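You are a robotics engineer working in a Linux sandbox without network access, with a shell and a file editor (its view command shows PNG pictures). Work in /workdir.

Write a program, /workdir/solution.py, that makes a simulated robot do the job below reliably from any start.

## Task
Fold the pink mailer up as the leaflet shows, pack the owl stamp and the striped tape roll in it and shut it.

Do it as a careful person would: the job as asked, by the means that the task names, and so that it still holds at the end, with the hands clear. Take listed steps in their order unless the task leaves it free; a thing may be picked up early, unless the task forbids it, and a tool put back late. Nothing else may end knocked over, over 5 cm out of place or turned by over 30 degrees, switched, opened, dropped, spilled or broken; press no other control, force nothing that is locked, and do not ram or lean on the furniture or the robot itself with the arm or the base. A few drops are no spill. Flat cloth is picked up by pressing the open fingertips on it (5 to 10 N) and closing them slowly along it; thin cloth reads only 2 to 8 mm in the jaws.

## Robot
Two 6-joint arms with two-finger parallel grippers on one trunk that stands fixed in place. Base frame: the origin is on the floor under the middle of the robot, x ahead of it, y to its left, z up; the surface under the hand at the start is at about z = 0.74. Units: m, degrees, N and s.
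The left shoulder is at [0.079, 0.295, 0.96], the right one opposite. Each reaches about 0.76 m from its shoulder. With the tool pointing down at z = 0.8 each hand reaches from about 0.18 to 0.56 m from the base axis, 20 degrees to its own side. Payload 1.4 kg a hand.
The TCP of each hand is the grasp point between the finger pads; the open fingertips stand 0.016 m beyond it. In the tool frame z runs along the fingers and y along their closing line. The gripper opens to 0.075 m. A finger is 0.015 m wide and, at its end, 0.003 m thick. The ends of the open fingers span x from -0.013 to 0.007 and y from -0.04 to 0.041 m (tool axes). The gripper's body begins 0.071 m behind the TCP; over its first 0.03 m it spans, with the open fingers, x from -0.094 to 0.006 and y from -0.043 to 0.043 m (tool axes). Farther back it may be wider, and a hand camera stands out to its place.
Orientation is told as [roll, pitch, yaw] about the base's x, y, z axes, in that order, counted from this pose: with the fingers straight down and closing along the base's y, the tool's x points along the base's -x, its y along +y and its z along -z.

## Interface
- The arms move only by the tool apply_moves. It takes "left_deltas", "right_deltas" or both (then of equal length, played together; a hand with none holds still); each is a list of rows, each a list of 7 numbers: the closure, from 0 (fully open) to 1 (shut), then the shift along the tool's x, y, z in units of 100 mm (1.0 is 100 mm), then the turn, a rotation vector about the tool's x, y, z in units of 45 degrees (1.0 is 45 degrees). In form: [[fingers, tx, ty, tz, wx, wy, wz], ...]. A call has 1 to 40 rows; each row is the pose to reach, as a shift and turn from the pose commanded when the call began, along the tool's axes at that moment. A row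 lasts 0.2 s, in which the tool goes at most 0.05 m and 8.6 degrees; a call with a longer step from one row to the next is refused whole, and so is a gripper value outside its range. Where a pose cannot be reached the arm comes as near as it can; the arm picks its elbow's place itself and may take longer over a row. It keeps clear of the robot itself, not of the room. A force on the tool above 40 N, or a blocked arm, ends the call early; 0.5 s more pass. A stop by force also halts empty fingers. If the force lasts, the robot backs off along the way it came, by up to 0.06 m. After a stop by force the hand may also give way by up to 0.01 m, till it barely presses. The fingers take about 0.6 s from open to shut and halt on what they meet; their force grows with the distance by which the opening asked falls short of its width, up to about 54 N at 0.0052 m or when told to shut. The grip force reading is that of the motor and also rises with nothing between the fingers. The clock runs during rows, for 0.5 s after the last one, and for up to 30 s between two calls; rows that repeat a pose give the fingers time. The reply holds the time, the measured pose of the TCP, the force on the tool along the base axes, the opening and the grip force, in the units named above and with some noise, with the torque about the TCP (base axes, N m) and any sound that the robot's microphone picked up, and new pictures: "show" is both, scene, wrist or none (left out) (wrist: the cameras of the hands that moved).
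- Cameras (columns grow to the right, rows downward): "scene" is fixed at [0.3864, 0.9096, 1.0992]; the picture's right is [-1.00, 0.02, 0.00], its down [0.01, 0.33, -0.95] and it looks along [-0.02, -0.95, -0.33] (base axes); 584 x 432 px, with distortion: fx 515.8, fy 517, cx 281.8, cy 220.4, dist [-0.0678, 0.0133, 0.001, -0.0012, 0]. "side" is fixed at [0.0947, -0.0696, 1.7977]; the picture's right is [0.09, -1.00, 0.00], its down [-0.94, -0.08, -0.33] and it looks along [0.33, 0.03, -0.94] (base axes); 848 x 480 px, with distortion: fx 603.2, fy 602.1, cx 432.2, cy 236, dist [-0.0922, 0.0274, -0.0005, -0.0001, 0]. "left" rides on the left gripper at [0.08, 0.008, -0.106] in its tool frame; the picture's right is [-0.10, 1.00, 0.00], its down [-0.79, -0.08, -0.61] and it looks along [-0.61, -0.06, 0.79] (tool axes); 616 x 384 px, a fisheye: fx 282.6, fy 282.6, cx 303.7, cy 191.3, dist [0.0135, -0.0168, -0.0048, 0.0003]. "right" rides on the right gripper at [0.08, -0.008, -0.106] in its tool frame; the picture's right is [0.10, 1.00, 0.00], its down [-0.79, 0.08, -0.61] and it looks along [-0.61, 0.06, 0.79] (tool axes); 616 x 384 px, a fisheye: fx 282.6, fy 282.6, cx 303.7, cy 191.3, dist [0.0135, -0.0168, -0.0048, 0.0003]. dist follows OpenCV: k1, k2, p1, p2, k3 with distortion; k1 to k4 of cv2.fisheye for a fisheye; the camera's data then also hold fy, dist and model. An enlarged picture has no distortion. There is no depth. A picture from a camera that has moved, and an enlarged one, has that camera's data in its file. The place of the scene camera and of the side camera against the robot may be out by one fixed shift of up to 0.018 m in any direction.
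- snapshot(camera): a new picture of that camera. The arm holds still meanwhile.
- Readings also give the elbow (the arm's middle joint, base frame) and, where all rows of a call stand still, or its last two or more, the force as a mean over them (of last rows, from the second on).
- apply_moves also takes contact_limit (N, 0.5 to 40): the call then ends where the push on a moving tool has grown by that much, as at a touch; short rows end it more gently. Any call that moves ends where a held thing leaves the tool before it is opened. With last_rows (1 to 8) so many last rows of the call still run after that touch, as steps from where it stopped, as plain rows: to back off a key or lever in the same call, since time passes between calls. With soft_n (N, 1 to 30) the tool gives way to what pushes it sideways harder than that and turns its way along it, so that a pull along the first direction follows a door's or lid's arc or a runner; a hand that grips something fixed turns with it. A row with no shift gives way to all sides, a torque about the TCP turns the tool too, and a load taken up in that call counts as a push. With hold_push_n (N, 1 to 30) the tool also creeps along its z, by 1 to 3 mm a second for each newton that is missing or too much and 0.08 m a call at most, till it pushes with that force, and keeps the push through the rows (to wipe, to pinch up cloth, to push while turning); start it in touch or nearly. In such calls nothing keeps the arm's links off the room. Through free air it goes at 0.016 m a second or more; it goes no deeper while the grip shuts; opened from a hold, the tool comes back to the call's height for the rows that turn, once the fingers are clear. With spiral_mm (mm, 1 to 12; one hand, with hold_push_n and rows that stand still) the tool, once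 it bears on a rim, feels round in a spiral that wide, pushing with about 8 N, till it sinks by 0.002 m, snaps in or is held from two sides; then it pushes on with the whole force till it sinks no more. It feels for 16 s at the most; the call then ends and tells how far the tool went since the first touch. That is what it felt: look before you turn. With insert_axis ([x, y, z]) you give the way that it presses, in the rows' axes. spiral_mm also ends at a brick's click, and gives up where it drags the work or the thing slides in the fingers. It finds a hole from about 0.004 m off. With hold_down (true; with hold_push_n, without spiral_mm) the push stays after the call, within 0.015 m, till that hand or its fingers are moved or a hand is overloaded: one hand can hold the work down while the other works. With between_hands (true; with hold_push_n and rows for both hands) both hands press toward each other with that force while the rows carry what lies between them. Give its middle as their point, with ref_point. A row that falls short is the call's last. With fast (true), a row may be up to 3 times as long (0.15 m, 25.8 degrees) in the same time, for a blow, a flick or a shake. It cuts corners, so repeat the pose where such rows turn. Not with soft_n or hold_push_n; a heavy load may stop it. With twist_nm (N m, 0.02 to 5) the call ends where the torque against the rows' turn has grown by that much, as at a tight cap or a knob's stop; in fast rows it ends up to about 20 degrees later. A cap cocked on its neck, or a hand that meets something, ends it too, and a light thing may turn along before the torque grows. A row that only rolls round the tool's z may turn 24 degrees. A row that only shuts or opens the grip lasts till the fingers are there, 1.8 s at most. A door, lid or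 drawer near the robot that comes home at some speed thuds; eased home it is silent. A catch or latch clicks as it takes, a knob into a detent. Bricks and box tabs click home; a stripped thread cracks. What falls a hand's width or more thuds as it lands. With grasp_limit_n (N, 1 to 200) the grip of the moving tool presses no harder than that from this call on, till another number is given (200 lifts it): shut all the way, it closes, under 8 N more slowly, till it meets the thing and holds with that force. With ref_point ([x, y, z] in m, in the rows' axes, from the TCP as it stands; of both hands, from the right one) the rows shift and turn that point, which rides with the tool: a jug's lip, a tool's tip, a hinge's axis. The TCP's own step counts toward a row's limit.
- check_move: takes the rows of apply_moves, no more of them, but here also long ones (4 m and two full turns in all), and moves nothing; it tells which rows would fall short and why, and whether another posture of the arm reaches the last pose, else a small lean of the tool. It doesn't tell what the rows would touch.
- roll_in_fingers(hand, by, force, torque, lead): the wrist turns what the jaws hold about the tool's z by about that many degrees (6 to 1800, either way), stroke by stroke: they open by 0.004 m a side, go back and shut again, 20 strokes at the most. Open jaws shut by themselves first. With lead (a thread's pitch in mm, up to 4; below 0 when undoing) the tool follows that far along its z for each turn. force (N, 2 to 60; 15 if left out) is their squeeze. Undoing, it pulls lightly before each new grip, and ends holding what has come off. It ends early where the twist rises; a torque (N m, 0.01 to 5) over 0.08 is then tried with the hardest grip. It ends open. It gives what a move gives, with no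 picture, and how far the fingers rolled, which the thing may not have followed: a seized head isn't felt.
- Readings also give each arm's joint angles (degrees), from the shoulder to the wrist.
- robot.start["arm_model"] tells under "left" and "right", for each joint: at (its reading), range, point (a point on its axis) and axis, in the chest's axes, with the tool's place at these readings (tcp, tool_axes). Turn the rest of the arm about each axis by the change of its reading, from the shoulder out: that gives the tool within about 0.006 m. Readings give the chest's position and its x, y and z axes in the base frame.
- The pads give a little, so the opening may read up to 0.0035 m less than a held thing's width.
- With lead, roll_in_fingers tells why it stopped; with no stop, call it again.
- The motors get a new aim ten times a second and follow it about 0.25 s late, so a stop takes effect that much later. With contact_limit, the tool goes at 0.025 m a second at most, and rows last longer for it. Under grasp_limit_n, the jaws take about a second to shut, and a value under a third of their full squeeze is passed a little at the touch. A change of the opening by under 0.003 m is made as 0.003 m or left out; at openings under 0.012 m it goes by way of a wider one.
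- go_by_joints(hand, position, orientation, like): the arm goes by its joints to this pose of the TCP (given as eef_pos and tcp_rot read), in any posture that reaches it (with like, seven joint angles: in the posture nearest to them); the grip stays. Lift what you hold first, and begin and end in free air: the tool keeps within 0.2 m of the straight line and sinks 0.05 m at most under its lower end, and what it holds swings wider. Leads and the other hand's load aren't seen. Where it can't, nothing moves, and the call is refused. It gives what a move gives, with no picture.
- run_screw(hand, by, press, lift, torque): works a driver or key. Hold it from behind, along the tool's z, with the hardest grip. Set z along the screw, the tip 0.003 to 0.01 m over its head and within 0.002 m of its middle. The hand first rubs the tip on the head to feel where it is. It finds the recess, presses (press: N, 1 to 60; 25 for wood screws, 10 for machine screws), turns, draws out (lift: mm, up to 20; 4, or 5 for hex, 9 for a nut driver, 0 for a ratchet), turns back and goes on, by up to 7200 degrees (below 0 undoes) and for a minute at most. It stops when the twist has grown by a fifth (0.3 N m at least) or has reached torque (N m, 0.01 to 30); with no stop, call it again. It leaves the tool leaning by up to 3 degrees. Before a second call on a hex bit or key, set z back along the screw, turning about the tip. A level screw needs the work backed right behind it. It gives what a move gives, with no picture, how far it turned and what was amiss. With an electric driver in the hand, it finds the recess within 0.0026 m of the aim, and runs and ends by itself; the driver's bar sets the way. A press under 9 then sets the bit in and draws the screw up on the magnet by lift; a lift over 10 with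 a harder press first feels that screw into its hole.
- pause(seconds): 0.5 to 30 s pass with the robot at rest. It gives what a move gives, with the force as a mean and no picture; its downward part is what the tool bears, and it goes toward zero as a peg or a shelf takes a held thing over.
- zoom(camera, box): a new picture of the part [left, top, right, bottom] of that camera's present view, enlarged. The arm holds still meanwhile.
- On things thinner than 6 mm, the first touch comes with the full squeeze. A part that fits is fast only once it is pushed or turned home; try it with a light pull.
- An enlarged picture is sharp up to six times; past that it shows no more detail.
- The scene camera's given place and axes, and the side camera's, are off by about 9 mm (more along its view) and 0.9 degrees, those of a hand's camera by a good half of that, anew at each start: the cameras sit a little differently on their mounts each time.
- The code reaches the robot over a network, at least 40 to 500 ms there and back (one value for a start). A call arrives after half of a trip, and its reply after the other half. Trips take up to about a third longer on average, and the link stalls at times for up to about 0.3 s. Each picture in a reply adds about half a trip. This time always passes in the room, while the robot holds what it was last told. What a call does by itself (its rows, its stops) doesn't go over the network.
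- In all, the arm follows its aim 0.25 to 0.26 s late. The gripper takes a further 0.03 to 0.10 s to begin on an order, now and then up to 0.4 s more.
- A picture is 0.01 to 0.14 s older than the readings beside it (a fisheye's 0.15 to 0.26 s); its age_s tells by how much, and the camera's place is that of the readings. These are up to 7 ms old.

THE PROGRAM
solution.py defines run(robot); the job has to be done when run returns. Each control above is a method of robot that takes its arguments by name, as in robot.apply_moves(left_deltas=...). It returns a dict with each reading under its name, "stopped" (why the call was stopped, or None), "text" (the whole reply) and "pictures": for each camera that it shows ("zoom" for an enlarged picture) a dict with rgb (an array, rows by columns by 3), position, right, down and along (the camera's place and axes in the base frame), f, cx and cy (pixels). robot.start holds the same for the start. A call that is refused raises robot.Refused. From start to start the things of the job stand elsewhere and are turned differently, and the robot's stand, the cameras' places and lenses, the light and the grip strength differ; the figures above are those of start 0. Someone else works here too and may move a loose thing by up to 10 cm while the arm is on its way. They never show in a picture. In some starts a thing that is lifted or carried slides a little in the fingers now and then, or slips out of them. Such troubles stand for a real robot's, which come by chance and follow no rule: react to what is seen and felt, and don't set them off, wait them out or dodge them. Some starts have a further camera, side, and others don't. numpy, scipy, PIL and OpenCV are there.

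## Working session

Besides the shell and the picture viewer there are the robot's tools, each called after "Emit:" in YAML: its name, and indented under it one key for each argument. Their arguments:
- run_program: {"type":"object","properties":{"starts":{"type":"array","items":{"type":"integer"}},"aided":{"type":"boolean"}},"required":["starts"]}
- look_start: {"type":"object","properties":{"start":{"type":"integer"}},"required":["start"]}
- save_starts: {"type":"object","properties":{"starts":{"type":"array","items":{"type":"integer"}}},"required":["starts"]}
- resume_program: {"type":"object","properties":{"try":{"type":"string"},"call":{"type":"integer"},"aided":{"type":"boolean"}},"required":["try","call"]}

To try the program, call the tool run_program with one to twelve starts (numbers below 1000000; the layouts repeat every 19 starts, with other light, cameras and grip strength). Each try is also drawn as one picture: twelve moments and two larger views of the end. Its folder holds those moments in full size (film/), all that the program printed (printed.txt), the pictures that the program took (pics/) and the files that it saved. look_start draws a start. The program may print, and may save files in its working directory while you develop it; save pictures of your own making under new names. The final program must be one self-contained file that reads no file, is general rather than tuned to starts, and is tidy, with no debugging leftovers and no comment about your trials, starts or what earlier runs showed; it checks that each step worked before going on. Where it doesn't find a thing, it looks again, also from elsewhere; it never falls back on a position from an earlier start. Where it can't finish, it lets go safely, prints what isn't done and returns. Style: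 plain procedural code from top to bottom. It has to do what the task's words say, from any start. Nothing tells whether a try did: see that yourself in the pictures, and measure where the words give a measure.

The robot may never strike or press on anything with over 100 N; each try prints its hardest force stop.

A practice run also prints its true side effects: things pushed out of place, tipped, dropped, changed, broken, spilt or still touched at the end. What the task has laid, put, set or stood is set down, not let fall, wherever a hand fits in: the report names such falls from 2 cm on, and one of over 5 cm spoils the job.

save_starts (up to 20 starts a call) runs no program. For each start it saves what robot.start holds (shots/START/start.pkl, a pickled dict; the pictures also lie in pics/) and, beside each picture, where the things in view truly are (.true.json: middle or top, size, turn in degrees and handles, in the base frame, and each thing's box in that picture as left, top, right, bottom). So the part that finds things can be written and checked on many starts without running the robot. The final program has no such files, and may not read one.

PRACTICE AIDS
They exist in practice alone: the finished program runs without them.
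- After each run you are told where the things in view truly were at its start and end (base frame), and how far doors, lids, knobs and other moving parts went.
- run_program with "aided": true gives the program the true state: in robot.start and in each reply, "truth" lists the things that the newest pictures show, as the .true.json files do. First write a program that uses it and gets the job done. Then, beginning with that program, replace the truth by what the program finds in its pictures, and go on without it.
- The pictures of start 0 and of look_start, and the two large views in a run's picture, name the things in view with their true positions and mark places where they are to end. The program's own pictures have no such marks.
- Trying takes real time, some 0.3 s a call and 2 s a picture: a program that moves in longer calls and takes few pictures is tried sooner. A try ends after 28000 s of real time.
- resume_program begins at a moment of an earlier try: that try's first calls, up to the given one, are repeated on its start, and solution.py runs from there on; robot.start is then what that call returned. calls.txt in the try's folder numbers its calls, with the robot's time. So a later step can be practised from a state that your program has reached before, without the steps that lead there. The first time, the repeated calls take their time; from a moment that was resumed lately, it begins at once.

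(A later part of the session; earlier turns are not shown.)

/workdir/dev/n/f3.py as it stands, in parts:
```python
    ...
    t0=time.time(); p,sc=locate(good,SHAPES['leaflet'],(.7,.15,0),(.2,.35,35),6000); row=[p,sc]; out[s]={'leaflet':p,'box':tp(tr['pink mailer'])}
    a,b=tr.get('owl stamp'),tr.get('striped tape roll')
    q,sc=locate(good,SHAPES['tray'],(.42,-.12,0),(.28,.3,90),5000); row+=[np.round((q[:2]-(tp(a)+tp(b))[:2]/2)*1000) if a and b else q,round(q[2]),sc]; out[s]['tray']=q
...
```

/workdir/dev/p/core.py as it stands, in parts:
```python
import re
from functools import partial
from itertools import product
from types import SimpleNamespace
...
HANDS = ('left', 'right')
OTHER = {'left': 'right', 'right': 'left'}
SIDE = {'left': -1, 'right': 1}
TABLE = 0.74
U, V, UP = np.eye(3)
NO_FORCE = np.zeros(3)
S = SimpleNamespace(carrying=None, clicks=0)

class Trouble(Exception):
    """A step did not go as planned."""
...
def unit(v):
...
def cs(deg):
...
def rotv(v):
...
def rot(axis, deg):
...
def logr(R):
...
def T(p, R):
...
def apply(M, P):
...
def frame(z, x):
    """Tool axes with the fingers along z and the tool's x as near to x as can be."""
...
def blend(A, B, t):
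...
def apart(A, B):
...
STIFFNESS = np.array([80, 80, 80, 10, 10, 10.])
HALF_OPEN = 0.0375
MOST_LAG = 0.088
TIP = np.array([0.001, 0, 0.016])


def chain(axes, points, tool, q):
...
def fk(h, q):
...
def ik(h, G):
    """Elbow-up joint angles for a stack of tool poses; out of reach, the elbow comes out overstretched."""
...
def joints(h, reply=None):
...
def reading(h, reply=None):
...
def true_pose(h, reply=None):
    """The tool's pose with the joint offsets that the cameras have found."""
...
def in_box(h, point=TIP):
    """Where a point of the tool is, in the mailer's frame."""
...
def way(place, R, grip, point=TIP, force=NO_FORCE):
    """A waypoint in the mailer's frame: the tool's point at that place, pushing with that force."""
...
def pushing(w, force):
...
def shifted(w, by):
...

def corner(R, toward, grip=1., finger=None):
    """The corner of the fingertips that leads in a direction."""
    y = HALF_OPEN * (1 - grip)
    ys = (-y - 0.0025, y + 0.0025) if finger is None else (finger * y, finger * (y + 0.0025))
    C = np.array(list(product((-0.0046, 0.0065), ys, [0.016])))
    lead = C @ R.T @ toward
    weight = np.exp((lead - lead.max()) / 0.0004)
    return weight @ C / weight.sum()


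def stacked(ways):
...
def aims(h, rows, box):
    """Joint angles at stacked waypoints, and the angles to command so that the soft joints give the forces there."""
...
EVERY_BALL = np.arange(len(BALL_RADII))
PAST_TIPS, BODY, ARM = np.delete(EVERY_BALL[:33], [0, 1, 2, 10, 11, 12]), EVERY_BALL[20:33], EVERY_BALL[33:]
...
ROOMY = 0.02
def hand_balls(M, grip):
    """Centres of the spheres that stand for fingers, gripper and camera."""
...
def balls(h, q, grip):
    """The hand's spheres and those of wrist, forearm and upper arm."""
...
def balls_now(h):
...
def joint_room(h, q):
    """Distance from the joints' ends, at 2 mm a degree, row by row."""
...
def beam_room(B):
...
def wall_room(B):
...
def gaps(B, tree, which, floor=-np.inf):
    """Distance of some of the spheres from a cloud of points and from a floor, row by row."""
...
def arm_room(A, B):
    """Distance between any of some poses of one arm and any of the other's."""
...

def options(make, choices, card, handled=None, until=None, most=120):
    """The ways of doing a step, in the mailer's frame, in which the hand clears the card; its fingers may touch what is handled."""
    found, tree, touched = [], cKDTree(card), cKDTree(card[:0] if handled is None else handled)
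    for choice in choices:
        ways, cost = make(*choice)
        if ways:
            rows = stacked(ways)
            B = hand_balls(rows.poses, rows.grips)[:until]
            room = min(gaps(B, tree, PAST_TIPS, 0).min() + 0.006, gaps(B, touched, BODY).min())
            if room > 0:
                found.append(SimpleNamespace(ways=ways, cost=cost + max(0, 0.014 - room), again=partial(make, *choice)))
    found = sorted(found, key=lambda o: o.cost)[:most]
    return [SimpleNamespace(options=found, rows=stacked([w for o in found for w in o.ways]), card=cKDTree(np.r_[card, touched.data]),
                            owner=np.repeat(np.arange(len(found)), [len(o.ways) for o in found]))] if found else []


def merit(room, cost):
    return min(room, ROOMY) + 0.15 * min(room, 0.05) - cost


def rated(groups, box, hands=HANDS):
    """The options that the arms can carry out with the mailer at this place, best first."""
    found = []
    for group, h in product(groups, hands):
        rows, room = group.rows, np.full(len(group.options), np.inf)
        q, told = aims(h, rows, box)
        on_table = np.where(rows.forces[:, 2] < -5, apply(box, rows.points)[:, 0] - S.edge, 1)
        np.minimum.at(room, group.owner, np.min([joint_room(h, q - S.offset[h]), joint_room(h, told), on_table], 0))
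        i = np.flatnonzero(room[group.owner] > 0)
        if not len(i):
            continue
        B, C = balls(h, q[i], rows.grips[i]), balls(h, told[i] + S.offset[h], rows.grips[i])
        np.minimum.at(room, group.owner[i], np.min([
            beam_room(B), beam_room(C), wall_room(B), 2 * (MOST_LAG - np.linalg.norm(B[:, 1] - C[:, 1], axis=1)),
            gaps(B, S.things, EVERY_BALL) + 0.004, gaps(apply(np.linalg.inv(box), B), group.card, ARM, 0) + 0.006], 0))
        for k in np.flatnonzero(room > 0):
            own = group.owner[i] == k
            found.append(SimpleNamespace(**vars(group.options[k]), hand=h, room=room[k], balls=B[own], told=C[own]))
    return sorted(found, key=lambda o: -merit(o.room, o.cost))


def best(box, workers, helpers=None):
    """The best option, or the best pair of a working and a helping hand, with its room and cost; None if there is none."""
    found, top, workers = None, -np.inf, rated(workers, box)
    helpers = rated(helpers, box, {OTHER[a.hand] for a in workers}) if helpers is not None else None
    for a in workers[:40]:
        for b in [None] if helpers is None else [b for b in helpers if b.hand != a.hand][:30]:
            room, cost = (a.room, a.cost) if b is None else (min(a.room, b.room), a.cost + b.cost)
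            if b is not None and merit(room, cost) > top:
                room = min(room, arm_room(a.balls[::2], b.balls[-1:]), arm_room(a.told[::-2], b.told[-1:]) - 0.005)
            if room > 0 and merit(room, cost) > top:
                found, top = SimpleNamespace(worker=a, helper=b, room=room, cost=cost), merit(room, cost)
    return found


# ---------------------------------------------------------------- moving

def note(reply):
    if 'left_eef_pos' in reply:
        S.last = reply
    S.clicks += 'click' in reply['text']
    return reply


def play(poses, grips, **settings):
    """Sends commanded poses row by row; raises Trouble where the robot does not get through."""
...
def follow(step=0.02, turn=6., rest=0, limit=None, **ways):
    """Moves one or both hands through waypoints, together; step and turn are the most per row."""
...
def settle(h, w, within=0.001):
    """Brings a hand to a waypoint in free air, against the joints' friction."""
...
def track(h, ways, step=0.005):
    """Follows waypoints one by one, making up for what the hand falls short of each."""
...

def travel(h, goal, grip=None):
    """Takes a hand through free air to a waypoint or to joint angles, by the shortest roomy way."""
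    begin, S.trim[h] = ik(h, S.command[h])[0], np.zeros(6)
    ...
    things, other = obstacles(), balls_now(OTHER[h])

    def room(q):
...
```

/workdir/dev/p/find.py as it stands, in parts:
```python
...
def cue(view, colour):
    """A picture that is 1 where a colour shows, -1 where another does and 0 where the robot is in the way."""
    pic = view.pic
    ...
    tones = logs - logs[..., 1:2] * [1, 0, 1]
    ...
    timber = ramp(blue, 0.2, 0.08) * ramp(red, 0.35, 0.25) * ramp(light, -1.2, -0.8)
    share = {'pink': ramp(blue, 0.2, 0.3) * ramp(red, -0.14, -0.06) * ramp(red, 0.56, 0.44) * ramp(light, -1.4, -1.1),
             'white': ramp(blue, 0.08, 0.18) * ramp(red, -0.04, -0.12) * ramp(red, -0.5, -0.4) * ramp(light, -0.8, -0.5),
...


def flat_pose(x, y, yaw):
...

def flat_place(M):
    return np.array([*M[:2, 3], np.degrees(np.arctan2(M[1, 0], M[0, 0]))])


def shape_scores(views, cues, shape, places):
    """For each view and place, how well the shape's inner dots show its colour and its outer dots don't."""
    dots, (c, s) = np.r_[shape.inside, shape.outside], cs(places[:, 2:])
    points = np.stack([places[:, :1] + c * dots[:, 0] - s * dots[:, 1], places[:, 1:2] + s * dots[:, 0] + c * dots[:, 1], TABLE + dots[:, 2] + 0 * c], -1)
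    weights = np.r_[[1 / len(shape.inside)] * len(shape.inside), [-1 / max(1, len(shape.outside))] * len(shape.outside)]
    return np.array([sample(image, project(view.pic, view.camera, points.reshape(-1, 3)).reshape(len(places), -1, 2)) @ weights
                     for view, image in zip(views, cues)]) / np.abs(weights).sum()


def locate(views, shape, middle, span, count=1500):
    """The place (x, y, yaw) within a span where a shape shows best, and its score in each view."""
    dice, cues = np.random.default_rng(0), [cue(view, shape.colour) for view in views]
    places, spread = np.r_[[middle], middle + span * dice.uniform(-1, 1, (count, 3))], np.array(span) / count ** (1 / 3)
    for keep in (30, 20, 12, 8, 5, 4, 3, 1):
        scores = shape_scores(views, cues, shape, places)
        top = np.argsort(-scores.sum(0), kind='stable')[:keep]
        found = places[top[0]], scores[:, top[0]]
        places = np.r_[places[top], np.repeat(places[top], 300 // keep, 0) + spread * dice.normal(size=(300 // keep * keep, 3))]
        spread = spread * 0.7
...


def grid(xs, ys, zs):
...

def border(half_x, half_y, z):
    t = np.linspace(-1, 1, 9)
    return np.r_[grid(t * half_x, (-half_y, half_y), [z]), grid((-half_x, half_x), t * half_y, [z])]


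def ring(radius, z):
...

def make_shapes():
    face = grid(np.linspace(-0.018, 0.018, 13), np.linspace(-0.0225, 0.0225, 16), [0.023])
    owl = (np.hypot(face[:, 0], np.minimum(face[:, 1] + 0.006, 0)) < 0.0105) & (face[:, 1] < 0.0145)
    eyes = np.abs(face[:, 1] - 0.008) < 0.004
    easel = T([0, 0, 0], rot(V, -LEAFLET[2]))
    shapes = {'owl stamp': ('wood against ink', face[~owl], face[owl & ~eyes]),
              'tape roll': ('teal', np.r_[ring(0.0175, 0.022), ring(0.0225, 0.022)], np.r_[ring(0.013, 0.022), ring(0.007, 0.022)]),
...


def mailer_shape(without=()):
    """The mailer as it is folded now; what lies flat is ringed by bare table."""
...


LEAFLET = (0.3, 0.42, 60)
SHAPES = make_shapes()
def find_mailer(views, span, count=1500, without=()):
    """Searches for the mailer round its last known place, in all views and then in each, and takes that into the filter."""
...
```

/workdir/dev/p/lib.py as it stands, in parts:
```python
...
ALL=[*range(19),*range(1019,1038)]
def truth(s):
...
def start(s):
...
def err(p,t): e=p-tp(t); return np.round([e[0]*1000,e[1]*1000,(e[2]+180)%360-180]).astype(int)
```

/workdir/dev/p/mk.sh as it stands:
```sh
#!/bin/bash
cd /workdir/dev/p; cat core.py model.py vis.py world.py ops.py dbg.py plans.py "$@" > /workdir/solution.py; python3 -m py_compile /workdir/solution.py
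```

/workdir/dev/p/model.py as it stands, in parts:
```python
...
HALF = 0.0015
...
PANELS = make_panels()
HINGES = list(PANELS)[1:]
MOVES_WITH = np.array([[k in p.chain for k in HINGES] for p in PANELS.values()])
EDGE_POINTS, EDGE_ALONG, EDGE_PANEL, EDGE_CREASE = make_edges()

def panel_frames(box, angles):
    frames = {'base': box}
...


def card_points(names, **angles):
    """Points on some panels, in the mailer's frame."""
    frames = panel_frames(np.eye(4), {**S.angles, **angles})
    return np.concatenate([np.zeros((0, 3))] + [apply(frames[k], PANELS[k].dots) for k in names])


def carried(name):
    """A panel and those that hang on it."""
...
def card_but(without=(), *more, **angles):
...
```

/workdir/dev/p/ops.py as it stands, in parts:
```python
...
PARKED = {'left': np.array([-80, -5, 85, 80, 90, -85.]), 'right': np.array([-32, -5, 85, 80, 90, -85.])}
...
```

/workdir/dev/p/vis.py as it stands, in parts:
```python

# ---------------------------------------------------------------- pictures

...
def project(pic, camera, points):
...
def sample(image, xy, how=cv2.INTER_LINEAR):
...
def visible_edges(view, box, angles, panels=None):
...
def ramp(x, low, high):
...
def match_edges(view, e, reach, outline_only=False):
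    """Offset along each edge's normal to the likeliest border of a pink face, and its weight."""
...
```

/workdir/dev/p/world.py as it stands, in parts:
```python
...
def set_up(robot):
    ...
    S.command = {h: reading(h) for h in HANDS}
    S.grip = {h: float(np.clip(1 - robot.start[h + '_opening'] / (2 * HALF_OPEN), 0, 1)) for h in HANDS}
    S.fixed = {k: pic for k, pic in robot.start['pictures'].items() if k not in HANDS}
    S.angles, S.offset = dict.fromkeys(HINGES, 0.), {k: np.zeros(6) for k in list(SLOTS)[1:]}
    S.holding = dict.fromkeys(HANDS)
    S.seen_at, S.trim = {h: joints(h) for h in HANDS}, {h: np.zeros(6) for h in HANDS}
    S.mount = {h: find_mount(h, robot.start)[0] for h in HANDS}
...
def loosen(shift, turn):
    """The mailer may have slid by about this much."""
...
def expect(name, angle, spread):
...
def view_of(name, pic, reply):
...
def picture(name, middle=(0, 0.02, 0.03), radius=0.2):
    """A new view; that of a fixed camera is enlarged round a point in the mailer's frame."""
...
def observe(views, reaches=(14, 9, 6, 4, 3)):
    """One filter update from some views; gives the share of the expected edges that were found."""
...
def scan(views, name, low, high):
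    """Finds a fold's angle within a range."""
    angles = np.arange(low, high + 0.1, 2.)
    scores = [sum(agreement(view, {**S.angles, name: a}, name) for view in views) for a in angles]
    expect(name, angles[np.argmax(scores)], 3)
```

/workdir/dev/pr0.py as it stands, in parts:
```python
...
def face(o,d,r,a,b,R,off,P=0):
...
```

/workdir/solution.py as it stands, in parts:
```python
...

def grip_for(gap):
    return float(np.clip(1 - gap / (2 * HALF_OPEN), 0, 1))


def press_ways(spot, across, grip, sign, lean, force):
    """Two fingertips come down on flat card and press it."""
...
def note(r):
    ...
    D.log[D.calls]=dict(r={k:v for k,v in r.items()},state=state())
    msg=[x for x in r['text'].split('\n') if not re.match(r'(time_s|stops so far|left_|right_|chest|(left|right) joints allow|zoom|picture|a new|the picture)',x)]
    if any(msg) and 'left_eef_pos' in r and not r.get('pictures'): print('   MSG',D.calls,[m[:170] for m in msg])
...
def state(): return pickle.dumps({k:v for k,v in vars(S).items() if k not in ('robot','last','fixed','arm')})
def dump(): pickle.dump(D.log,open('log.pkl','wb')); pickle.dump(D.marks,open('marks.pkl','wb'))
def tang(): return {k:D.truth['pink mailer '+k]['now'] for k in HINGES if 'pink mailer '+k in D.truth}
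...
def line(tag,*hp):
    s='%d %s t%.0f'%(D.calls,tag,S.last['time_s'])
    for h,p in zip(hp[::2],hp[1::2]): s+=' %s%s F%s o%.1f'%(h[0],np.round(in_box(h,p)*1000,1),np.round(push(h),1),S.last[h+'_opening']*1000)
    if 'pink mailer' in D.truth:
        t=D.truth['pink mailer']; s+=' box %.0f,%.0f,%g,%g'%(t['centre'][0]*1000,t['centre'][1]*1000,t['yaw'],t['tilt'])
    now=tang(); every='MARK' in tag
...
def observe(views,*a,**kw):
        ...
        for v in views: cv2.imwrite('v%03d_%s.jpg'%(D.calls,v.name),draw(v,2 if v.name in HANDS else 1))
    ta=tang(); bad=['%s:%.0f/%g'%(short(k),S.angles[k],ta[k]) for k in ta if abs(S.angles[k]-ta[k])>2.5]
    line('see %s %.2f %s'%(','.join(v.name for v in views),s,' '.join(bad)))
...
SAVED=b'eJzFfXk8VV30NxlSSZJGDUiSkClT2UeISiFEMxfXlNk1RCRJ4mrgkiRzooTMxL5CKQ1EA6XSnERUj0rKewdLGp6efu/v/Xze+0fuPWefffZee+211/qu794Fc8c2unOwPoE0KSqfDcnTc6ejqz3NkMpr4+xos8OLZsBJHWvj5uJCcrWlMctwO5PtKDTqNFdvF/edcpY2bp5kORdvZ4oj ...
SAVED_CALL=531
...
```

```bash
cd /workdir/dev/p; python3 - <<'E'
s=open('core.py').read()
a=s.index("def options(make"); b=s.index("def merit(")
s=s[:a]+'''def options(make, choices, card=NOTHING, handled=NOTHING, moved=NOTHING, hands=HANDS, most=150):
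    """The ways of doing a step, in the mailer's frame, in which the hand clears the card.

    Only the fingers may touch what is handled; what is moved goes with the hand from the fourth waypoint on."""
    found, trees = [], [cKDTree(points) for points in (card, handled, moved)]
    for choice in choices:
        ways, cost = make(*choice)
        if ways:
            rows = stacked(ways)
            B = hand_balls(rows.poses, rows.grips)
            room = min(gaps(B, trees[0], PAST_TIPS, 0).min() + 0.006, gaps(B, trees[1], BODY).min(), gaps(B[:4], trees[2], PAST_TIPS).min() + 0.006)
            if room > 0:
                found.append(SimpleNamespace(ways=ways, cost=cost + max(0, 0.014 - room), make=make, choice=choice))
    found = sorted(found, key=lambda o: o.cost)[:most]
    return [SimpleNamespace(options=found, hands=hands, rows=stacked([w for o in found for w in o.ways]), card=cKDTree(np.r_[card, handled]),
                            owner=np.repeat(np.arange(len(found)), [len(o.ways) for o in found]))] if found else []


'''+s[b:]
s=s.replace('''    for group, h in product(groups, hands):
        rows, room''','''    for group, h in [(group, h) for group in groups for h in group.hands if h in hands]:
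        rows, room''')
a=s.index("def best(box"); b=s.index("# ---------------------------------------------------------------- moving")
s=s[:a]+'''def best(box, jobs):
    """The best way to do one of some jobs, each a pair of options for a working and (or None) a helping hand; None if there is none."""
    found, top, parked = None, -np.inf, {h: balls(h, PARKED[h], 0.) for h in HANDS}
    for workers, helpers in jobs:
        workers = rated(workers, box)[:40]
        helpers = helpers if helpers is None else rated(helpers, box, {OTHER[a.hand] for a in workers})
        for a in workers:
            idle = SimpleNamespace(room=1, cost=0, balls=parked[OTHER[a.hand]], told=parked[OTHER[a.hand]])
            for b in [idle] if helpers is None else [b for b in helpers if b.hand != a.hand][:30]:
                room, cost = min(a.room, b.room), a.cost + b.cost
                if merit(room, cost) > top:
                    room = min(room, arm_room(a.balls[::2], b.balls[-1:]), arm_room(a.told[::-2], b.told[-1:]) - 0.005)
                if room > 0 and merit(room, cost) > top:
                    top = merit(room, cost)
                    found = SimpleNamespace(worker=a, helper=b, room=room, cost=cost, merit=top)
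    return found


'''+s[b:]
s=s.replace("from functools import partial\n","from copy import deepcopy\n")
s=s.replace("NO_FORCE = np.zeros(3)\n","NO_FORCE, NOTHING = np.zeros(3), np.zeros((0, 3))\n")
s=s.replace("TIP = np.array([0.001, 0, 0.016])\n","TIP = np.array([0.001, 0, 0.016])\nPARKED = {'left': np.array([-25, -20, 90, 80, 80, -100.]), 'right': np.array([5, -20, 90, 80, 90, -70.])}\n")
a=s.index("def travel(")
s=s[:a]+'''def joint_line(h, a, b):
    return np.linspace(a, b, 2 + int(max(np.abs(a - b).max() / 4, *np.divide(apart(*fk(h, [a, b])[0]), [0.015, 5]))))[1:]


def free_route(h, begin, end, grips):
    """The shortest roomy way between two postures; it may be tight only near its ends, and only if they are."""
    card, other = cKDTree(apply(S.box, card_points(PANELS))), balls_now(OTHER[h])
    load = 0.035 * (S.carrying == h)

    def rooms(q):
        found = []
        for grip in grips:
            B = balls(h, q + S.offset[h], grip)
            things = [np.minimum(gaps(B, tree, EVERY_BALL, TABLE), tree.query(B[:, [0, 10]].mean(1))[0] - load) for tree in (card, S.things)]
            found.append(np.c_[things[0], things[1], beam_room(B), wall_room(B), [arm_room(b[None], other) for b in B]])
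        return np.min(found, 0), B[:, 0]

    (first, last), tips = rooms(np.array([begin, end]))

    def roomy(q, gain):
        room, tip = rooms(q)
        near = [at - 0.003 + gain * np.linalg.norm(tip - there, axis=1)[:, None] for at, there in zip((first, last), tips)]
        return (room >= np.minimum(ROOMY, np.minimum(*near))).all()

    dice, (lo, hi), centre = np.random.default_rng(0), S.arm[h].range.T, (begin + end) / 2
    middle = np.clip(centre + dice.normal(size=(400, 6)) * [20, 25, 20, 20, 20, 20] * dice.uniform(0.1, 1.2, (400, 1)), lo + 12, hi - 12)
    routes = [[begin, m, end] for m in [centre, *middle]]
    routes += [r for r in ([begin, begin + m - centre, end + m - centre, end] for m in middle) if joint_room(h, np.array(r[1:3])).min() > 0.01]
    routes.sort(key=lambda r: np.linalg.norm(np.diff(r, axis=0) * [2, 2, 2, 1, 1, 0.5], axis=1).sum())
    for gain, route in product((0.15, 0), routes):
        if roomy(np.array(route[1:-1]), gain):
            path = np.concatenate([joint_line(h, a, b) for a, b in zip(route, route[1:])])
            if roomy(path, gain):
                return path
    raise Trouble('no free way for the %s hand' % h)


def travel(h, goal, grip=None):
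    """Takes a hand through free air to a waypoint, or to joint angles with a grip."""
    S.trim[h] = np.zeros(6)
    end, grip = (aims(h, stacked([goal]), S.box)[1][0], goal.grip) if grip is None else (goal, grip)
    poses, M = [S.command[h]], fk(h, free_route(h, ik(h, S.command[h])[0], end, {grip, S.grip[h]}))[0]
    for here, ahead in zip(M, [*M[1:], None]):
        while (np.divide(apart(poses[-1], here), [0.045, 8.]) > 1).any():
            poses.append(blend(poses[-1], here, 0.9 / np.divide(apart(poses[-1], here), [0.045, 8.]).max()))
        if ahead is None or (np.divide(apart(poses[-1], ahead), [0.04, 8.]) > 1).any():
            poses.append(here)
    poses = poses[1:] + poses[-1:]
    play({h: poses}, {h: [grip] * len(poses)})


def park(h):
    if apart(S.command[h], fk(h, PARKED[h])[0][0])[0] > 0.01:
        travel(h, PARKED[h], S.grip[h] if S.carrying == h else 0.)
'''
open('core.py','w').write(s)

s=open('model.py').read()
s=s.replace("[np.zeros((0, 3))] + ","[NOTHING] + ")
s+='''

def crease(name, at=0.):
    """A point on a flap's hinge, the way the flap points when unfolded, the way it rises and its axis, in the mailer's frame."""
    p = PANELS[name]
    M = panel_frames(np.eye(4), S.angles)[p.parent]
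    return apply(M, p.hinge + at * np.abs(p.axis)), M[:3, :3] @ p.out, M[:3, 2], M[:3, :3] @ p.axis
'''
open('model.py','w').write(s)

s=open('find.py').read()
a=s.index("def flat_place"); b=s.index("def locate")
s=s[:a]+'''def flat_place(M):
    return np.array([*M[:2, 3], np.degrees(np.arctan2(-M[0, 0], M[1, 0])) % 360 - 270])


def laid_out(dots, places):
    """Where a thing's dots are at each of some places (x, y, yaw) on the table."""
    c, s = cs(places[:, 2:])
    return np.stack([places[:, :1] + c * dots[:, 0] - s * dots[:, 1], places[:, 1:2] + s * dots[:, 0] + c * dots[:, 1], TABLE + dots[:, 2] + 0 * c], -1)


def shown(view, image, points):
    return sample(image, project(view.pic, view.camera, points.reshape(-1, 3)).reshape(len(points), -1, 2))


def shape_scores(views, cues, shape, places):
    """For each view and place, how well the shape's inner dots show its colour and its outer dots don't."""
    points = laid_out(np.r_[shape.inside, shape.outside], places)
    weights = np.r_[[1 / len(shape.inside)] * len(shape.inside), [-1 / max(1, len(shape.outside))] * len(shape.outside)]
    return np.array([shown(view, image, points) @ weights for view, image in zip(views, cues)]) / np.abs(weights).sum()


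'''+s[b:]
s=s.replace("np.degrees(np.arctan2(-M[0, 0], M[1, 0])) % 360 - 270","(np.degrees(np.arctan2(M[1, 0], M[0, 0])) + 270) % 360 - 270")
s=s.replace("for keep in (30, 20, 12, 8, 5, 4, 3, 1):","for keep in (100, 40, 20, 12, 8, 5, 4, 3, 1):")
s=s.replace("np.repeat(places[top], 300 // keep, 0) + spread * dice.normal(size=(300 // keep * keep, 3))","np.repeat(places[top], 400 // keep, 0) + spread * dice.normal(size=(400 // keep * keep, 3))")
s=s.replace("""    share = {'pink': ramp(blue, 0.2, 0.3) * ramp(red, -0.14, -0.06) *""","""    glare = ramp(pic['rgb'][..., 0].astype(np.float32), 240, 250) * ramp(pic['rgb'][..., 1].astype(np.float32), 235, 225)
    share = {'pink': ramp(blue, 0.2, 0.3) * np.maximum(ramp(red, -0.14, -0.06), glare) *""")
a=s.index("    shapes = {'owl stamp'"); b=s.index("def mailer_shape")
s=s[:a]+'''    page = [apply(easel, np.concatenate([border(LEAFLET[0] / 2 + m, LEAFLET[1] / 2 + m, 0) for m in margins]) + LEAFLET[0] / 2 * U)
            for margins in ((-0.005, -0.015, -0.05), (0.008, 0.03))]
    shapes = {'owl stamp': ('wood against ink', face[~owl], face[owl & ~eyes], np.r_[border(0.021, 0.025, 0.004), border(0.021, 0.025, 0.022)]),
              'tape roll': ('teal', np.r_[ring(0.0175, 0.022), ring(0.0225, 0.022)], np.r_[ring(0.013, 0.022), ring(0.007, 0.022)],
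                            np.r_[ring(0.024, 0.004), ring(0.024, 0.022)]),
              'tray': ('white', np.r_[border(0.055, 0.085, 0.007), border(0.042, 0.075, 0.004)], np.r_[border(0.068, 0.098, 0.002), border(0.08, 0.11, 0)],
                       np.r_[border(0.06, 0.09, 0.002, 25), border(0.06, 0.09, 0.008, 25)]),
              'leaflet': ('white', *page, apply(easel, grid(np.linspace(0, LEAFLET[0], 25), np.linspace(-0.5, 0.5, 40) * LEAFLET[1], [0])))}
    return {k: SimpleNamespace(colour=colour, inside=inside, outside=outside, body=body) for k, (colour, inside, outside, body) in shapes.items()}


'''+s[b:]
s=s.replace("def border(half_x, half_y, z):\n    t = np.linspace(-1, 1, 9)","def border(half_x, half_y, z, count=9):\n    t = np.linspace(-1, 1, count)")
s=s.replace("def make_shapes():\n",'def make_shapes():\n    """For each thing its colour, dots that show it, dots that do not, and points on its body."""\n')
s+='''

def table_edge(views):
    """How far ahead the table begins: the nearest strip from which on the views show wood or card."""
    xs, ys = np.arange(S.box[0, 3], 0.1, -0.005), np.linspace(-0.25, 0.4, 60)
    strips = grid(xs, ys, [TABLE]).reshape(len(xs), -1, 3)
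    votes = np.concatenate([shown(view, np.maximum(cue(view, 'wood'), cue(view, 'pink')), strips) for view in views], 1)
    bare = (votes > 0.5).sum(1) <= (votes < -0.5).sum(1)
    return xs[np.argmax(np.r_[bare[1:], True])]
'''
open('find.py','w').write(s)
E
cat > t2.py <<'E'
exec(open('lib.py').read())
rooms=pickle.load(open('rooms.pkl','rb'))
for s in ALL:
    v,tr=start(s); S.box=flat_pose(.4,.1,0); vs=[v[k] for k in('scene','left','right')]; top,sh=find_mailer(vs,(.3,.4,180),3000); good=[x for x in vs if x.guess is not None]
    p,sc=locate(good,SHAPES['leaflet'],(.7,.15,0),(.2,.35,35),12000)
    print(s,err(flat_place(S.box),tr['pink mailer']),'%.2f %.2f'%(top,sh),[x.name for x in good],'edge %.3f'%table_edge(good),np.array([table_edge([x]) for x in good]),'minx %.3f'%apply(S.box,card_points(PANELS))[:,0].min(),p,sc,flush=True)
E
timeout 500 python3 t2.py
```

```text
0 [4 0 0] 0.78 0.98 ['scene', 'left'] edge 0.161 [0.16 0.18] minx 0.224 [ 0.63  0.09 -9.07] [0.58 0.35]
1 [-7  2  0] 0.75 0.95 ['scene', 'left', 'right'] edge 0.196 [0.2 0.2 0.2] minx 0.187 [0.69 0.25 2.09] [0.56 0.28 0.11]
2 [ 2 -1  0] 0.77 0.94 ['scene', 'left', 'right'] edge 0.164 [0.16 0.23 0.18] minx 0.163 [0.59 0.17 7.34] [0.32 0.32 0.39]
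3 [ 0 -1  0] 0.88 0.93 ['scene', 'left', 'right'] edge 0.164 [0.16 0.19 0.18] minx 0.162 [ 0.63  0.06 13.9 ] [0.37 0.1  0.45]
4 [ 8 -3  1] 0.92 0.94 ['scene', 'left', 'right'] edge 0.213 [0.21 0.22 0.21] minx 0.188 [  0.71   0.14 -10.75] [0.79 0.12 0.27]
5 [ 4 -2  1] 0.84 0.92 ['scene', 'left', 'right'] edge 0.159 [0.16 0.17 0.14] minx 0.128 [ 0.65  0.16 11.67] [0.23 0.13 0.52]
6 [8 2 0] 0.70 0.94 ['scene', 'left', 'right'] edge 0.257 [0.26 0.26 0.26] minx 0.293 [0.76 0.14 1.15] [0.57 0.08 0.41]
7 [-2 -1  0] 0.88 0.93 ['scene', 'left', 'right'] edge 0.203 [0.19 0.2  0.2 ] minx 0.178 [ 0.68  0.15 -7.75] [0.74 0.11 0.26]
8 [5 5 0] 0.80 0.94 ['scene', 'left', 'right'] edge 0.256 [0.26 0.26 0.25] minx 0.253 [ 0.7  0.1 -4.3] [0.5  0.09 0.48]
9 [-7 -6  0] 0.72 0.82 ['scene', 'right'] edge 0.155 [0.19 0.15] minx 0.158 [ 0.6   0.09 -1.85] [0.56 0.36]
10 [-7  3  0] 0.94 0.90 ['scene', 'left', 'right'] edge 0.155 [0.15 0.18 0.15] minx 0.126 [ 0.64  0.17 -4.82] [0.68 0.08 0.39]
11 [-1  0 -1] 0.85 0.93 ['scene', 'left', 'right'] edge 0.200 [0.2 0.2 0.2] minx 0.190 [ 0.65  0.1  -4.15] [0.63 0.07 0.47]
12 [-7 -1  0] 0.84 0.91 ['scene', 'left', 'right'] edge 0.197 [0.19 0.2  0.19] minx 0.182 [0.66 0.12 2.4 ] [0.63 0.25 0.15]
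13 [-4 -4  1] 0.75 0.77 ['scene', 'left', 'right'] edge 0.147 [0.25 0.19 0.15] minx 0.080 [ 0.62  0.31 12.9 ] [0.56 0.21 0.2 ]
14 [-2 -6  0] 0.84 0.84 ['scene', 'left', 'right'] edge 0.299 [0.3  0.3  0.29] minx 0.295 [ 0.77  0.09 -9.69] [0.57 0.19 0.31]
15 [-11   7   1] 0.91 0.86 ['scene', 'left'] edge 0.288 [0.27 0.29] minx 0.339 [0.79 0.19 7.05] [0.72 0.1 ]
16 [-3  1  1] 0.69 0.94 ['scene', 'left', 'right'] edge 0.157 [0.16 0.17 0.15] minx 0.184 [  0.62   0.23 -12.47] [0.66 0.12 0.61]
17 [ 7 -1  1] 0.95 0.94 ['scene', 'left', 'right'] edge 0.147 [0.15 0.17 0.16] minx 0.119 [0.59 0.14 6.3 ] [0.33 0.26 0.55]
18 [-1  0  0] 0.90 0.83 ['scene', 'left', 'right'] edge 0.295 [0.3 0.3 0.3] minx 0.312 [  0.8    0.22 -11.18] [0.71 0.18 0.28]
1019 [-5 -2 -1] 0.93 0.90 ['scene', 'left', 'right'] edge 0.194 [0.2  0.2  0.19] minx 0.184 [0.66 0.11 1.74] [0.75 0.18 0.07]
1020 [-5 -3  1] 0.77 0.89 ['scene', 'left', 'right'] edge 0.166 [0.17 0.21 0.16] minx 0.079 [0.61 0.33 9.06] [0.52 0.18 0.31]
1021 [-3 -4  0] 0.84 0.94 ['scene', 'left', 'right'] edge 0.293 [0.3  0.29 0.29] minx 0.293 [ 0.77  0.1  -9.64] [0.59 0.09 0.31]
1022 [-11   7   0] 0.78 0.88 ['scene', 'left'] edge 0.278 [0.27 0.29] minx 0.340 [0.78 0.18 6.13] [0.72 0.1 ]
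1023 [-5  1  1] 0.78 0.94 ['scene', 'left', 'right'] edge 0.155 [0.16 0.17 0.16] minx 0.183 [  0.62   0.23 -11.94] [0.79 0.06 0.65]
1024 [4 0 1] 0.81 0.94 ['scene', 'left', 'right'] edge 0.149 [0.15 0.17 0.16] minx 0.116 [0.58 0.14 6.8 ] [0.02 0.28 0.6 ]
1025 [-2  0  0] 0.90 0.86 ['scene', 'left', 'right'] edge 0.294 [0.29 0.3  0.3 ] minx 0.311 [  0.8    0.22 -11.08] [0.62 0.09 0.25]
1026 [ 4  3 -1] 0.76 0.96 ['scene', 'left'] edge 0.156 [0.19 0.16] minx 0.224 [  0.63   0.09 -10.11] [0.74 0.49]
1027 [-8  2  0] 0.92 0.95 ['scene', 'left', 'right'] edge 0.195 [0.2  0.2  0.15] minx 0.186 [0.69 0.25 1.89] [0.5  0.24 0.15]
1028 [2 2 0] 0.81 0.87 ['scene', 'left', 'right'] edge 0.169 [0.21 0.18 0.17] minx 0.164 [0.59 0.17 7.25] [0.49 0.36 0.38]
1029 [ 0 -2  0] 0.79 0.93 ['scene', 'left', 'right'] edge 0.159 [0.15 0.18 0.17] minx 0.161 [ 0.64  0.06 15.63] [0.34 0.1  0.46]
1030 [10 -4  0] 0.73 0.87 ['scene', 'left', 'right'] edge 0.210 [0.21 0.21 0.21] minx 0.191 [  0.71   0.14 -11.93] [0.74 0.08 0.13]
1031 [ 6 -1  0] 0.67 0.84 ['scene', 'left', 'right'] edge 0.186 [0.18 0.19 0.2 ] minx 0.132 [0.65 0.16 9.58] [0.51 0.12 0.48]
1032 [11  0  0] 0.82 0.88 ['scene', 'left', 'right'] edge 0.255 [0.24 0.26 0.25] minx 0.295 [ 0.76  0.15 -0.02] [0.55 0.27 0.72]
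1033 [-2 -2  0] 0.93 0.92 ['scene', 'left', 'right'] edge 0.203 [0.2 0.2 0.2] minx 0.177 [ 0.68  0.15 -7.28] [0.66 0.11 0.2 ]
1034 [-1  0 -1] 0.77 0.95 ['scene', 'left'] edge 0.245 [0.24 0.25] minx 0.249 [ 0.7   0.05 -0.87] [0.74 0.09]
1035 [-5 -2 -1] 0.75 0.91 ['scene', 'left', 'right'] edge 0.152 [0.2  0.16 0.15] minx 0.160 [ 0.6   0.09 -2.33] [0.51 0.13 0.44]
1036 [-7  5  0] 0.93 0.88 ['scene', 'left', 'right'] edge 0.155 [0.15 0.18 0.15] minx 0.127 [ 0.76 -0.08 -4.41] [0.59 0.09 0.03]
1037 [-2 -2 -1] 0.79 0.93 ['scene', 'left', 'right'] edge 0.199 [0.17 0.2  0.2 ] minx 0.189 [ 0.65  0.11 -4.21] [0.58 0.08 0.46]
```

```bash
cd /workdir/dev/p; cat > see.py <<'E'


# ---------------------------------------------------------------- looking

FOLD_RANGES = {'back ear': (0, 120), 'front ear': (-50, 120), 'front wall': (0, 110), 'back wall': (0, 96), 'outer wall': (0, 96),
               'wall top': (0, 100), 'inner wall': (0, 120), 'lid wing': (0, 120), 'tuck flap': (0, 100), 'lid': (-10, 100)}
WIDE_SEARCH = (28, 20, 14, 9, 6, 4, 3)


def furnish(without=None):
    """Gathers points on the things that stand round the mailer."""
    S.things = cKDTree(np.concatenate([[[3., 0, 0]], *[apply(flat_pose(*place), SHAPES[k].body) for k, place in S.places.items() if k != without]]))


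def overview():
    """Whole pictures from all cameras, with the free hands out of the way."""
    for h in HANDS:
        if not S.holding[h]:
            park(h)
    return [view_of(k, note(S.robot.snapshot(camera=k))['pictures'][k], S.last) for k in (*S.fixed, *HANDS)]


def glance(h, point, turn=0):
    """A view from a hand that is brought over a point in the mailer's frame; turn picks another side to look from."""
    def ways(yaw, lean):
        R = rot(UP, yaw) @ frame(-UP, U) @ rot(V, lean)
        return [way(point, R, S.grip[h] if S.carrying == h else 0., (0.01, 0, 0.15))], abs(lean) * 1e-4 + 0.004 * (1 - cs(yaw - turn)[0])
    found = best(S.box, [(options(ways, product(range(0, 360, 30), range(-30, 31, 15)), card_but(), hands=[h] if h else HANDS), None)])
    if found is None:
        raise Trouble('no place to look from')
    park(OTHER[found.worker.hand])
    travel(found.worker.hand, found.worker.ways[0])
    return picture(found.worker.hand)


def survey():
    """Finds the mailer and what stands round it."""
    S.box = flat_pose(0.4, 0.1, -90)
    views = overview()
    for count in (3000, 20000):
        find_mailer(views, (0.3, 0.4, 180), count)
        if outline_share(views) > 0.6:
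            break
    else:
        raise Trouble('the mailer is not to be seen')
    S.edge = table_edge(views)
    S.places['leaflet'], _ = locate(views, SHAPES['leaflet'], (0.7, 0.15, 0), (0.2, 0.35, 35), 20000)
    find_tray(views)


def find_tray(views):
    S.places['tray'], _ = locate(views, SHAPES['tray'], (0.42, -0.1, 0), (0.28, 0.32, 90), 8000)
    for name in ITEMS:
        if name not in S.packed:
            find_item(views, name, S.places['tray'], 0.16)
    furnish()
    show_places()  #D


def find_item(views, name, middle, span):
    """Looks for a thing round a place and tells whether it shows there."""
    places = [locate([view], SHAPES[name], middle, (span, span, 180), int(3000 + 3e5 * span ** 2)) for view in views]
    place, (score,) = max(places, key=lambda found: found[1][0])
    print('   item', name, [(v.name, np.round(p, 3), np.round(s, 2)) for v, (p, s) in zip(views, places)], item_truth(name))  #D
    if score > 0.5:
        S.places[name] = place
    return score > 0.5


def outline_share(views):
    """How much of the mailer's outline shows where it is thought to be."""
    found, due = 0, 0
    for view in views:
        e = visible_edges(view, S.box, S.angles)
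        if len(e.points):
            clear = e.free & (sample(view.features, e.at[None])[0, :, 3] < 0.3)
            found, due = found + (clear & (match_edges(view, e, 4, True)[1] > 0)).sum(), due + clear.sum()
    return found / max(due, 30)


def measure(views, folds=(), reaches=WIDE_SEARCH):
    """Brings the mailer's place and some of its folds up to date; tells how much of each flap's outline was seen."""
    spread = S.spread.copy()
    observe(views, reaches)
    if not folds:
        return []
    S.spread = spread
    seen = [scan(views, name, *FOLD_RANGES[name.replace('left ', '').replace('right ', '')]) for name in folds]
    observe(views, (6, 4, 3))
    return seen


def look(*cameras, folds=(), reaches=WIDE_SEARCH):
    """Takes pictures of the mailer; searches for it if it is not where it was, and tells whether it was."""
    views, before = [picture(name) for name in cameras], deepcopy((S.box, S.angles, S.offset, S.spread))
    seen = measure(views, folds, reaches)
    share = outline_share(views)
    told(views, share, folds, seen)  #D
    if share > 0.55:
        return True
    first = deepcopy((S.box, S.angles, S.offset, S.spread))
    S.box, S.angles, S.offset, S.spread = before
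    views = [view_of(view.name, view.pic, view.reply) for view in views]
    views += [view_of(k, note(S.robot.snapshot(camera=k))['pictures'][k], S.last) for k in (*S.fixed, *HANDS) if k not in HANDS or k not in cameras]
    find_mailer(views, (0.13, 0.13, 35), 3000, [k for name in folds for k in carried(name)])
    measure(views, folds, (6, 4, 3))
    told(views, outline_share(views[:len(cameras)]), folds, seen)  #D
    if outline_share(views[:len(cameras)]) < share + 0.1:
        S.box, S.angles, S.offset, S.spread = first
    return apart(S.box, first[0])[0] < 0.01


def check(h, *folds):
    """Sees where the mailer has got to and how some folds have set."""
    loosen(0.006, 2.5)
    look(h, 'scene', *([] if S.holding[OTHER[h]] else [OTHER[h]]), folds=folds)


def approach(o):
    """Brings a hand to the first waypoint of an option, has it look from there and lays the waypoints out anew."""
    go_line(o)  #D
    if not S.holding[OTHER[o.hand]]:
        park(OTHER[o.hand])
    travel(o.hand, o.ways[0])
    if not look(o.hand, reaches=WIDE_SEARCH[1:]):
        raise Trouble('the mailer has been moved')
    o.ways = o.make(*o.choice)[0] or o.ways
    return o.hand, o.ways


def free_hands():
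    """Both hands stop pushing, open a little and draw back; a thing that is being carried is kept."""
    for h in HANDS:
        S.command[h], S.trim[h], S.holding[h] = reading(h), np.zeros(6), None
        here = np.linalg.inv(S.box) @ true_pose(h)
        if here[2, 3] < 0.25:
            free = way(apply(here, TIP), here[:3, :3], S.grip[h] if S.carrying == h else grip_for(S.last[h + '_opening'] + 0.012))
            try:
                follow(0.008, limit=None if S.carrying == h else 200, **{h: [free, free, free, shifted(free, 0.03 * UP - 0.045 * here[:3, 2])]})
            except Trouble as trouble:
                print(trouble)
E
cat > place.py <<'E'


# ---------------------------------------------------------------- taking hold

CARD = 2 * HALF
LEANS = range(-30, 41, 10)


def press_ways(spot, across, grip, sign, lean, force):
    """Two fingertips come down on flat card and press it."""
    R = frame(rot(across, lean) @ -UP, sign * np.cross(across, UP))
    tip = corner(R, -UP) * [1, 0, 1]
    ways = [way(spot + z * UP, R, grip, tip) for z in (0.05, 0.012, CARD)]
    return ways + [pushing(ways[-1], -force * UP)], abs(lean) * 1e-4


def clamp_ways(name, at, sign, lean, force=0, most=180):
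    """The fingers take an upright panel by its faces, from above, and press it down; they lean it back to the most that it may stand at."""
    hinge, out, up, axis = crease(name, at)
    along, normal = rot(axis, S.angles[name]) @ out, rot(axis, S.angles[name]) @ up
    R = frame(rot(normal, lean) @ -along, sign * axis)
    place = hinge + (PANELS[name].length - 0.023) * along
    ways = [way(place + z * along, R, 0.55) for z in (0.05, 0.034, 0)] + [way(place, R, 1.), way(place, R, 1., force=-force * along)]
    back, spring = rot(axis, min(0, most - S.angles[name])), 0.4 * np.clip(S.angles[name] - most, 0, 8)
    return ways + [way(hinge + back @ (place - hinge), back @ R, 1., force=-force * along - spring * normal)], abs(lean) * 1.2e-4


def hold(o):
    h, ways = approach(o)
    settle(h, ways[1], 0.002)
    follow(0.005, rest=1, **{h: ways[2:]})
    S.holding[h] = ways[-2::-1]
    line('hold', h, ways[1].point)  #D


def let_go(h):
    ways, S.holding[h] = S.holding[h], None
    follow(0.01, **{h: ways})


# ---------------------------------------------------------------- placing the mailer

CLEAR = 0.018
WORKSPACE = np.array([[0.24, -0.08, -175], [0.5, 0.32, -5]])
HANDY = np.array([0.39, 0.13, -90])


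def card_room(places):
    """How far the mailer stays from the things round it, and its base from the table's edge, at each of some places."""
    M = np.array(list(panel_frames(np.eye(4), S.angles).values()))[EDGE_PANEL[::3]]
    dots = laid_out(np.einsum('nij,nj->ni', M[:, :3, :3], EDGE_POINTS[::3]) + M[:, :3, 3], places)
    base = laid_out(np.c_[PANELS['base'].outline, np.zeros(4)], places)
    return np.minimum(S.things.query(dots, distance_upper_bound=0.03)[0].min(1), base[..., 0].min(1) - S.edge + 0.008)


def route_to(goal):
    """Places through which the mailer can slide to a goal without brushing anything, or None."""
    here = flat_place(S.box)
    need = min(CLEAR, card_room(here[None])[0]) - 0.004
    middles = [(here + goal) / 2, np.r_[goal[:2], here[2]], np.r_[here[:2], goal[2]]]
    for aside, middle in product([(0, 0, 0), (0, 0.04, 0), (-0.03, 0.02, 0), (-0.03, 0.07, 0)], middles):
        legs = [(here, middle + aside), (middle + aside, goal)]
        path = np.concatenate([np.linspace(a, b, 2 + int(np.abs((b - a) / [0.012, 0.012, 4]).max()))[1:] for a, b in legs])
        if card_room(path).min() >= need:
            return path


def better_place(jobs, least_cost, top):
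    """The route to a place where one of the jobs can be done with more merit than that, or None."""
    here, path = flat_place(S.box), None
    places = np.random.default_rng(0).uniform(*WORKSPACE, (4000, 3))
    if not handles():
        places[:, 2] = here[2]
    places = places[card_room(places) > CLEAR]
    scale = [0.025, 0.025, 6e-5]
    effort = np.linalg.norm((places - here) * scale, axis=1) + np.linalg.norm((places - HANDY) * scale, axis=1) - np.linalg.norm((here - HANDY) * scale)
    for count, i in enumerate(np.argsort(effort)):
        if merit(ROOMY, least_cost) - effort[i] < top or path is not None and count > 250:
            break
        found = best(flat_pose(*places[i]), jobs)
        if found and found.merit - effort[i] > top:
            route = route_to(places[i])
            if route is not None:
                path, top = route, found.merit - effort[i]
                S.why = 'room %.0f cost %.0f/%.0f n%d' % (found.room * 1000, found.cost * 1000, least_cost * 1000, count)  #D
    return path


def plan(make_jobs):
    """Chooses one of some jobs and the hands' ways for it, after moving the mailer if the arms lack room where it lies."""
    for moves_left in range(4, -1, -1):
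        jobs = [job for job in make_jobs() if [] not in job]
        found = best(S.box, jobs)
        least_cost = min([sum(min(group.options[0].cost for group in side) for side in job if side) for job in jobs], default=0)
        if not jobs or not moves_left or found and found.merit > merit(0.012, least_cost + 0.004):
            break
        if moves_left == 4:
            find_tray(overview())
        path = better_place(jobs, least_cost, found.merit + 0.003 if found else -np.inf)
        if path is None:
            break
        print('  move', np.round(flat_place(S.box), 3), '->', np.round(path[-1], 3), S.why, 'from', found and '%.0f cost %.0f' % (found.room * 1000, found.cost * 1000))  #D
        carry([flat_pose(*place) for place in path])
    if found is None:
        raise Trouble('no room for the hands')
    S.room = found.room  #D
    return found.worker, found.helper


def handles():
    """Places on upright panels by which the mailer can be taken."""
    if S.angles['front wall'] > 65:
        return [('front wall', at) for at in (-0.04, -0.02, 0.02, 0.04)]
    return [(name, 0.0775) for name in BACK_EARS if S.angles[name] > 65]


def taken_along(M, w):
    M = np.linalg.inv(S.box) @ M
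    return way(apply(M @ w.pose, w.point), M[:3, :3] @ w.pose[:3, :3], w.grip, w.point, w.force)


def carry_ways(name, at, sign, lean, path):
    ways, _ = clamp_ways(name, at, sign, lean)
    return ways[:4] + [taken_along(M, ways[3]) for M in path] + [taken_along(path[-1], w) for w in ways[2::-1]], 0.01 * (1 + ways[0].pose[2, 2])


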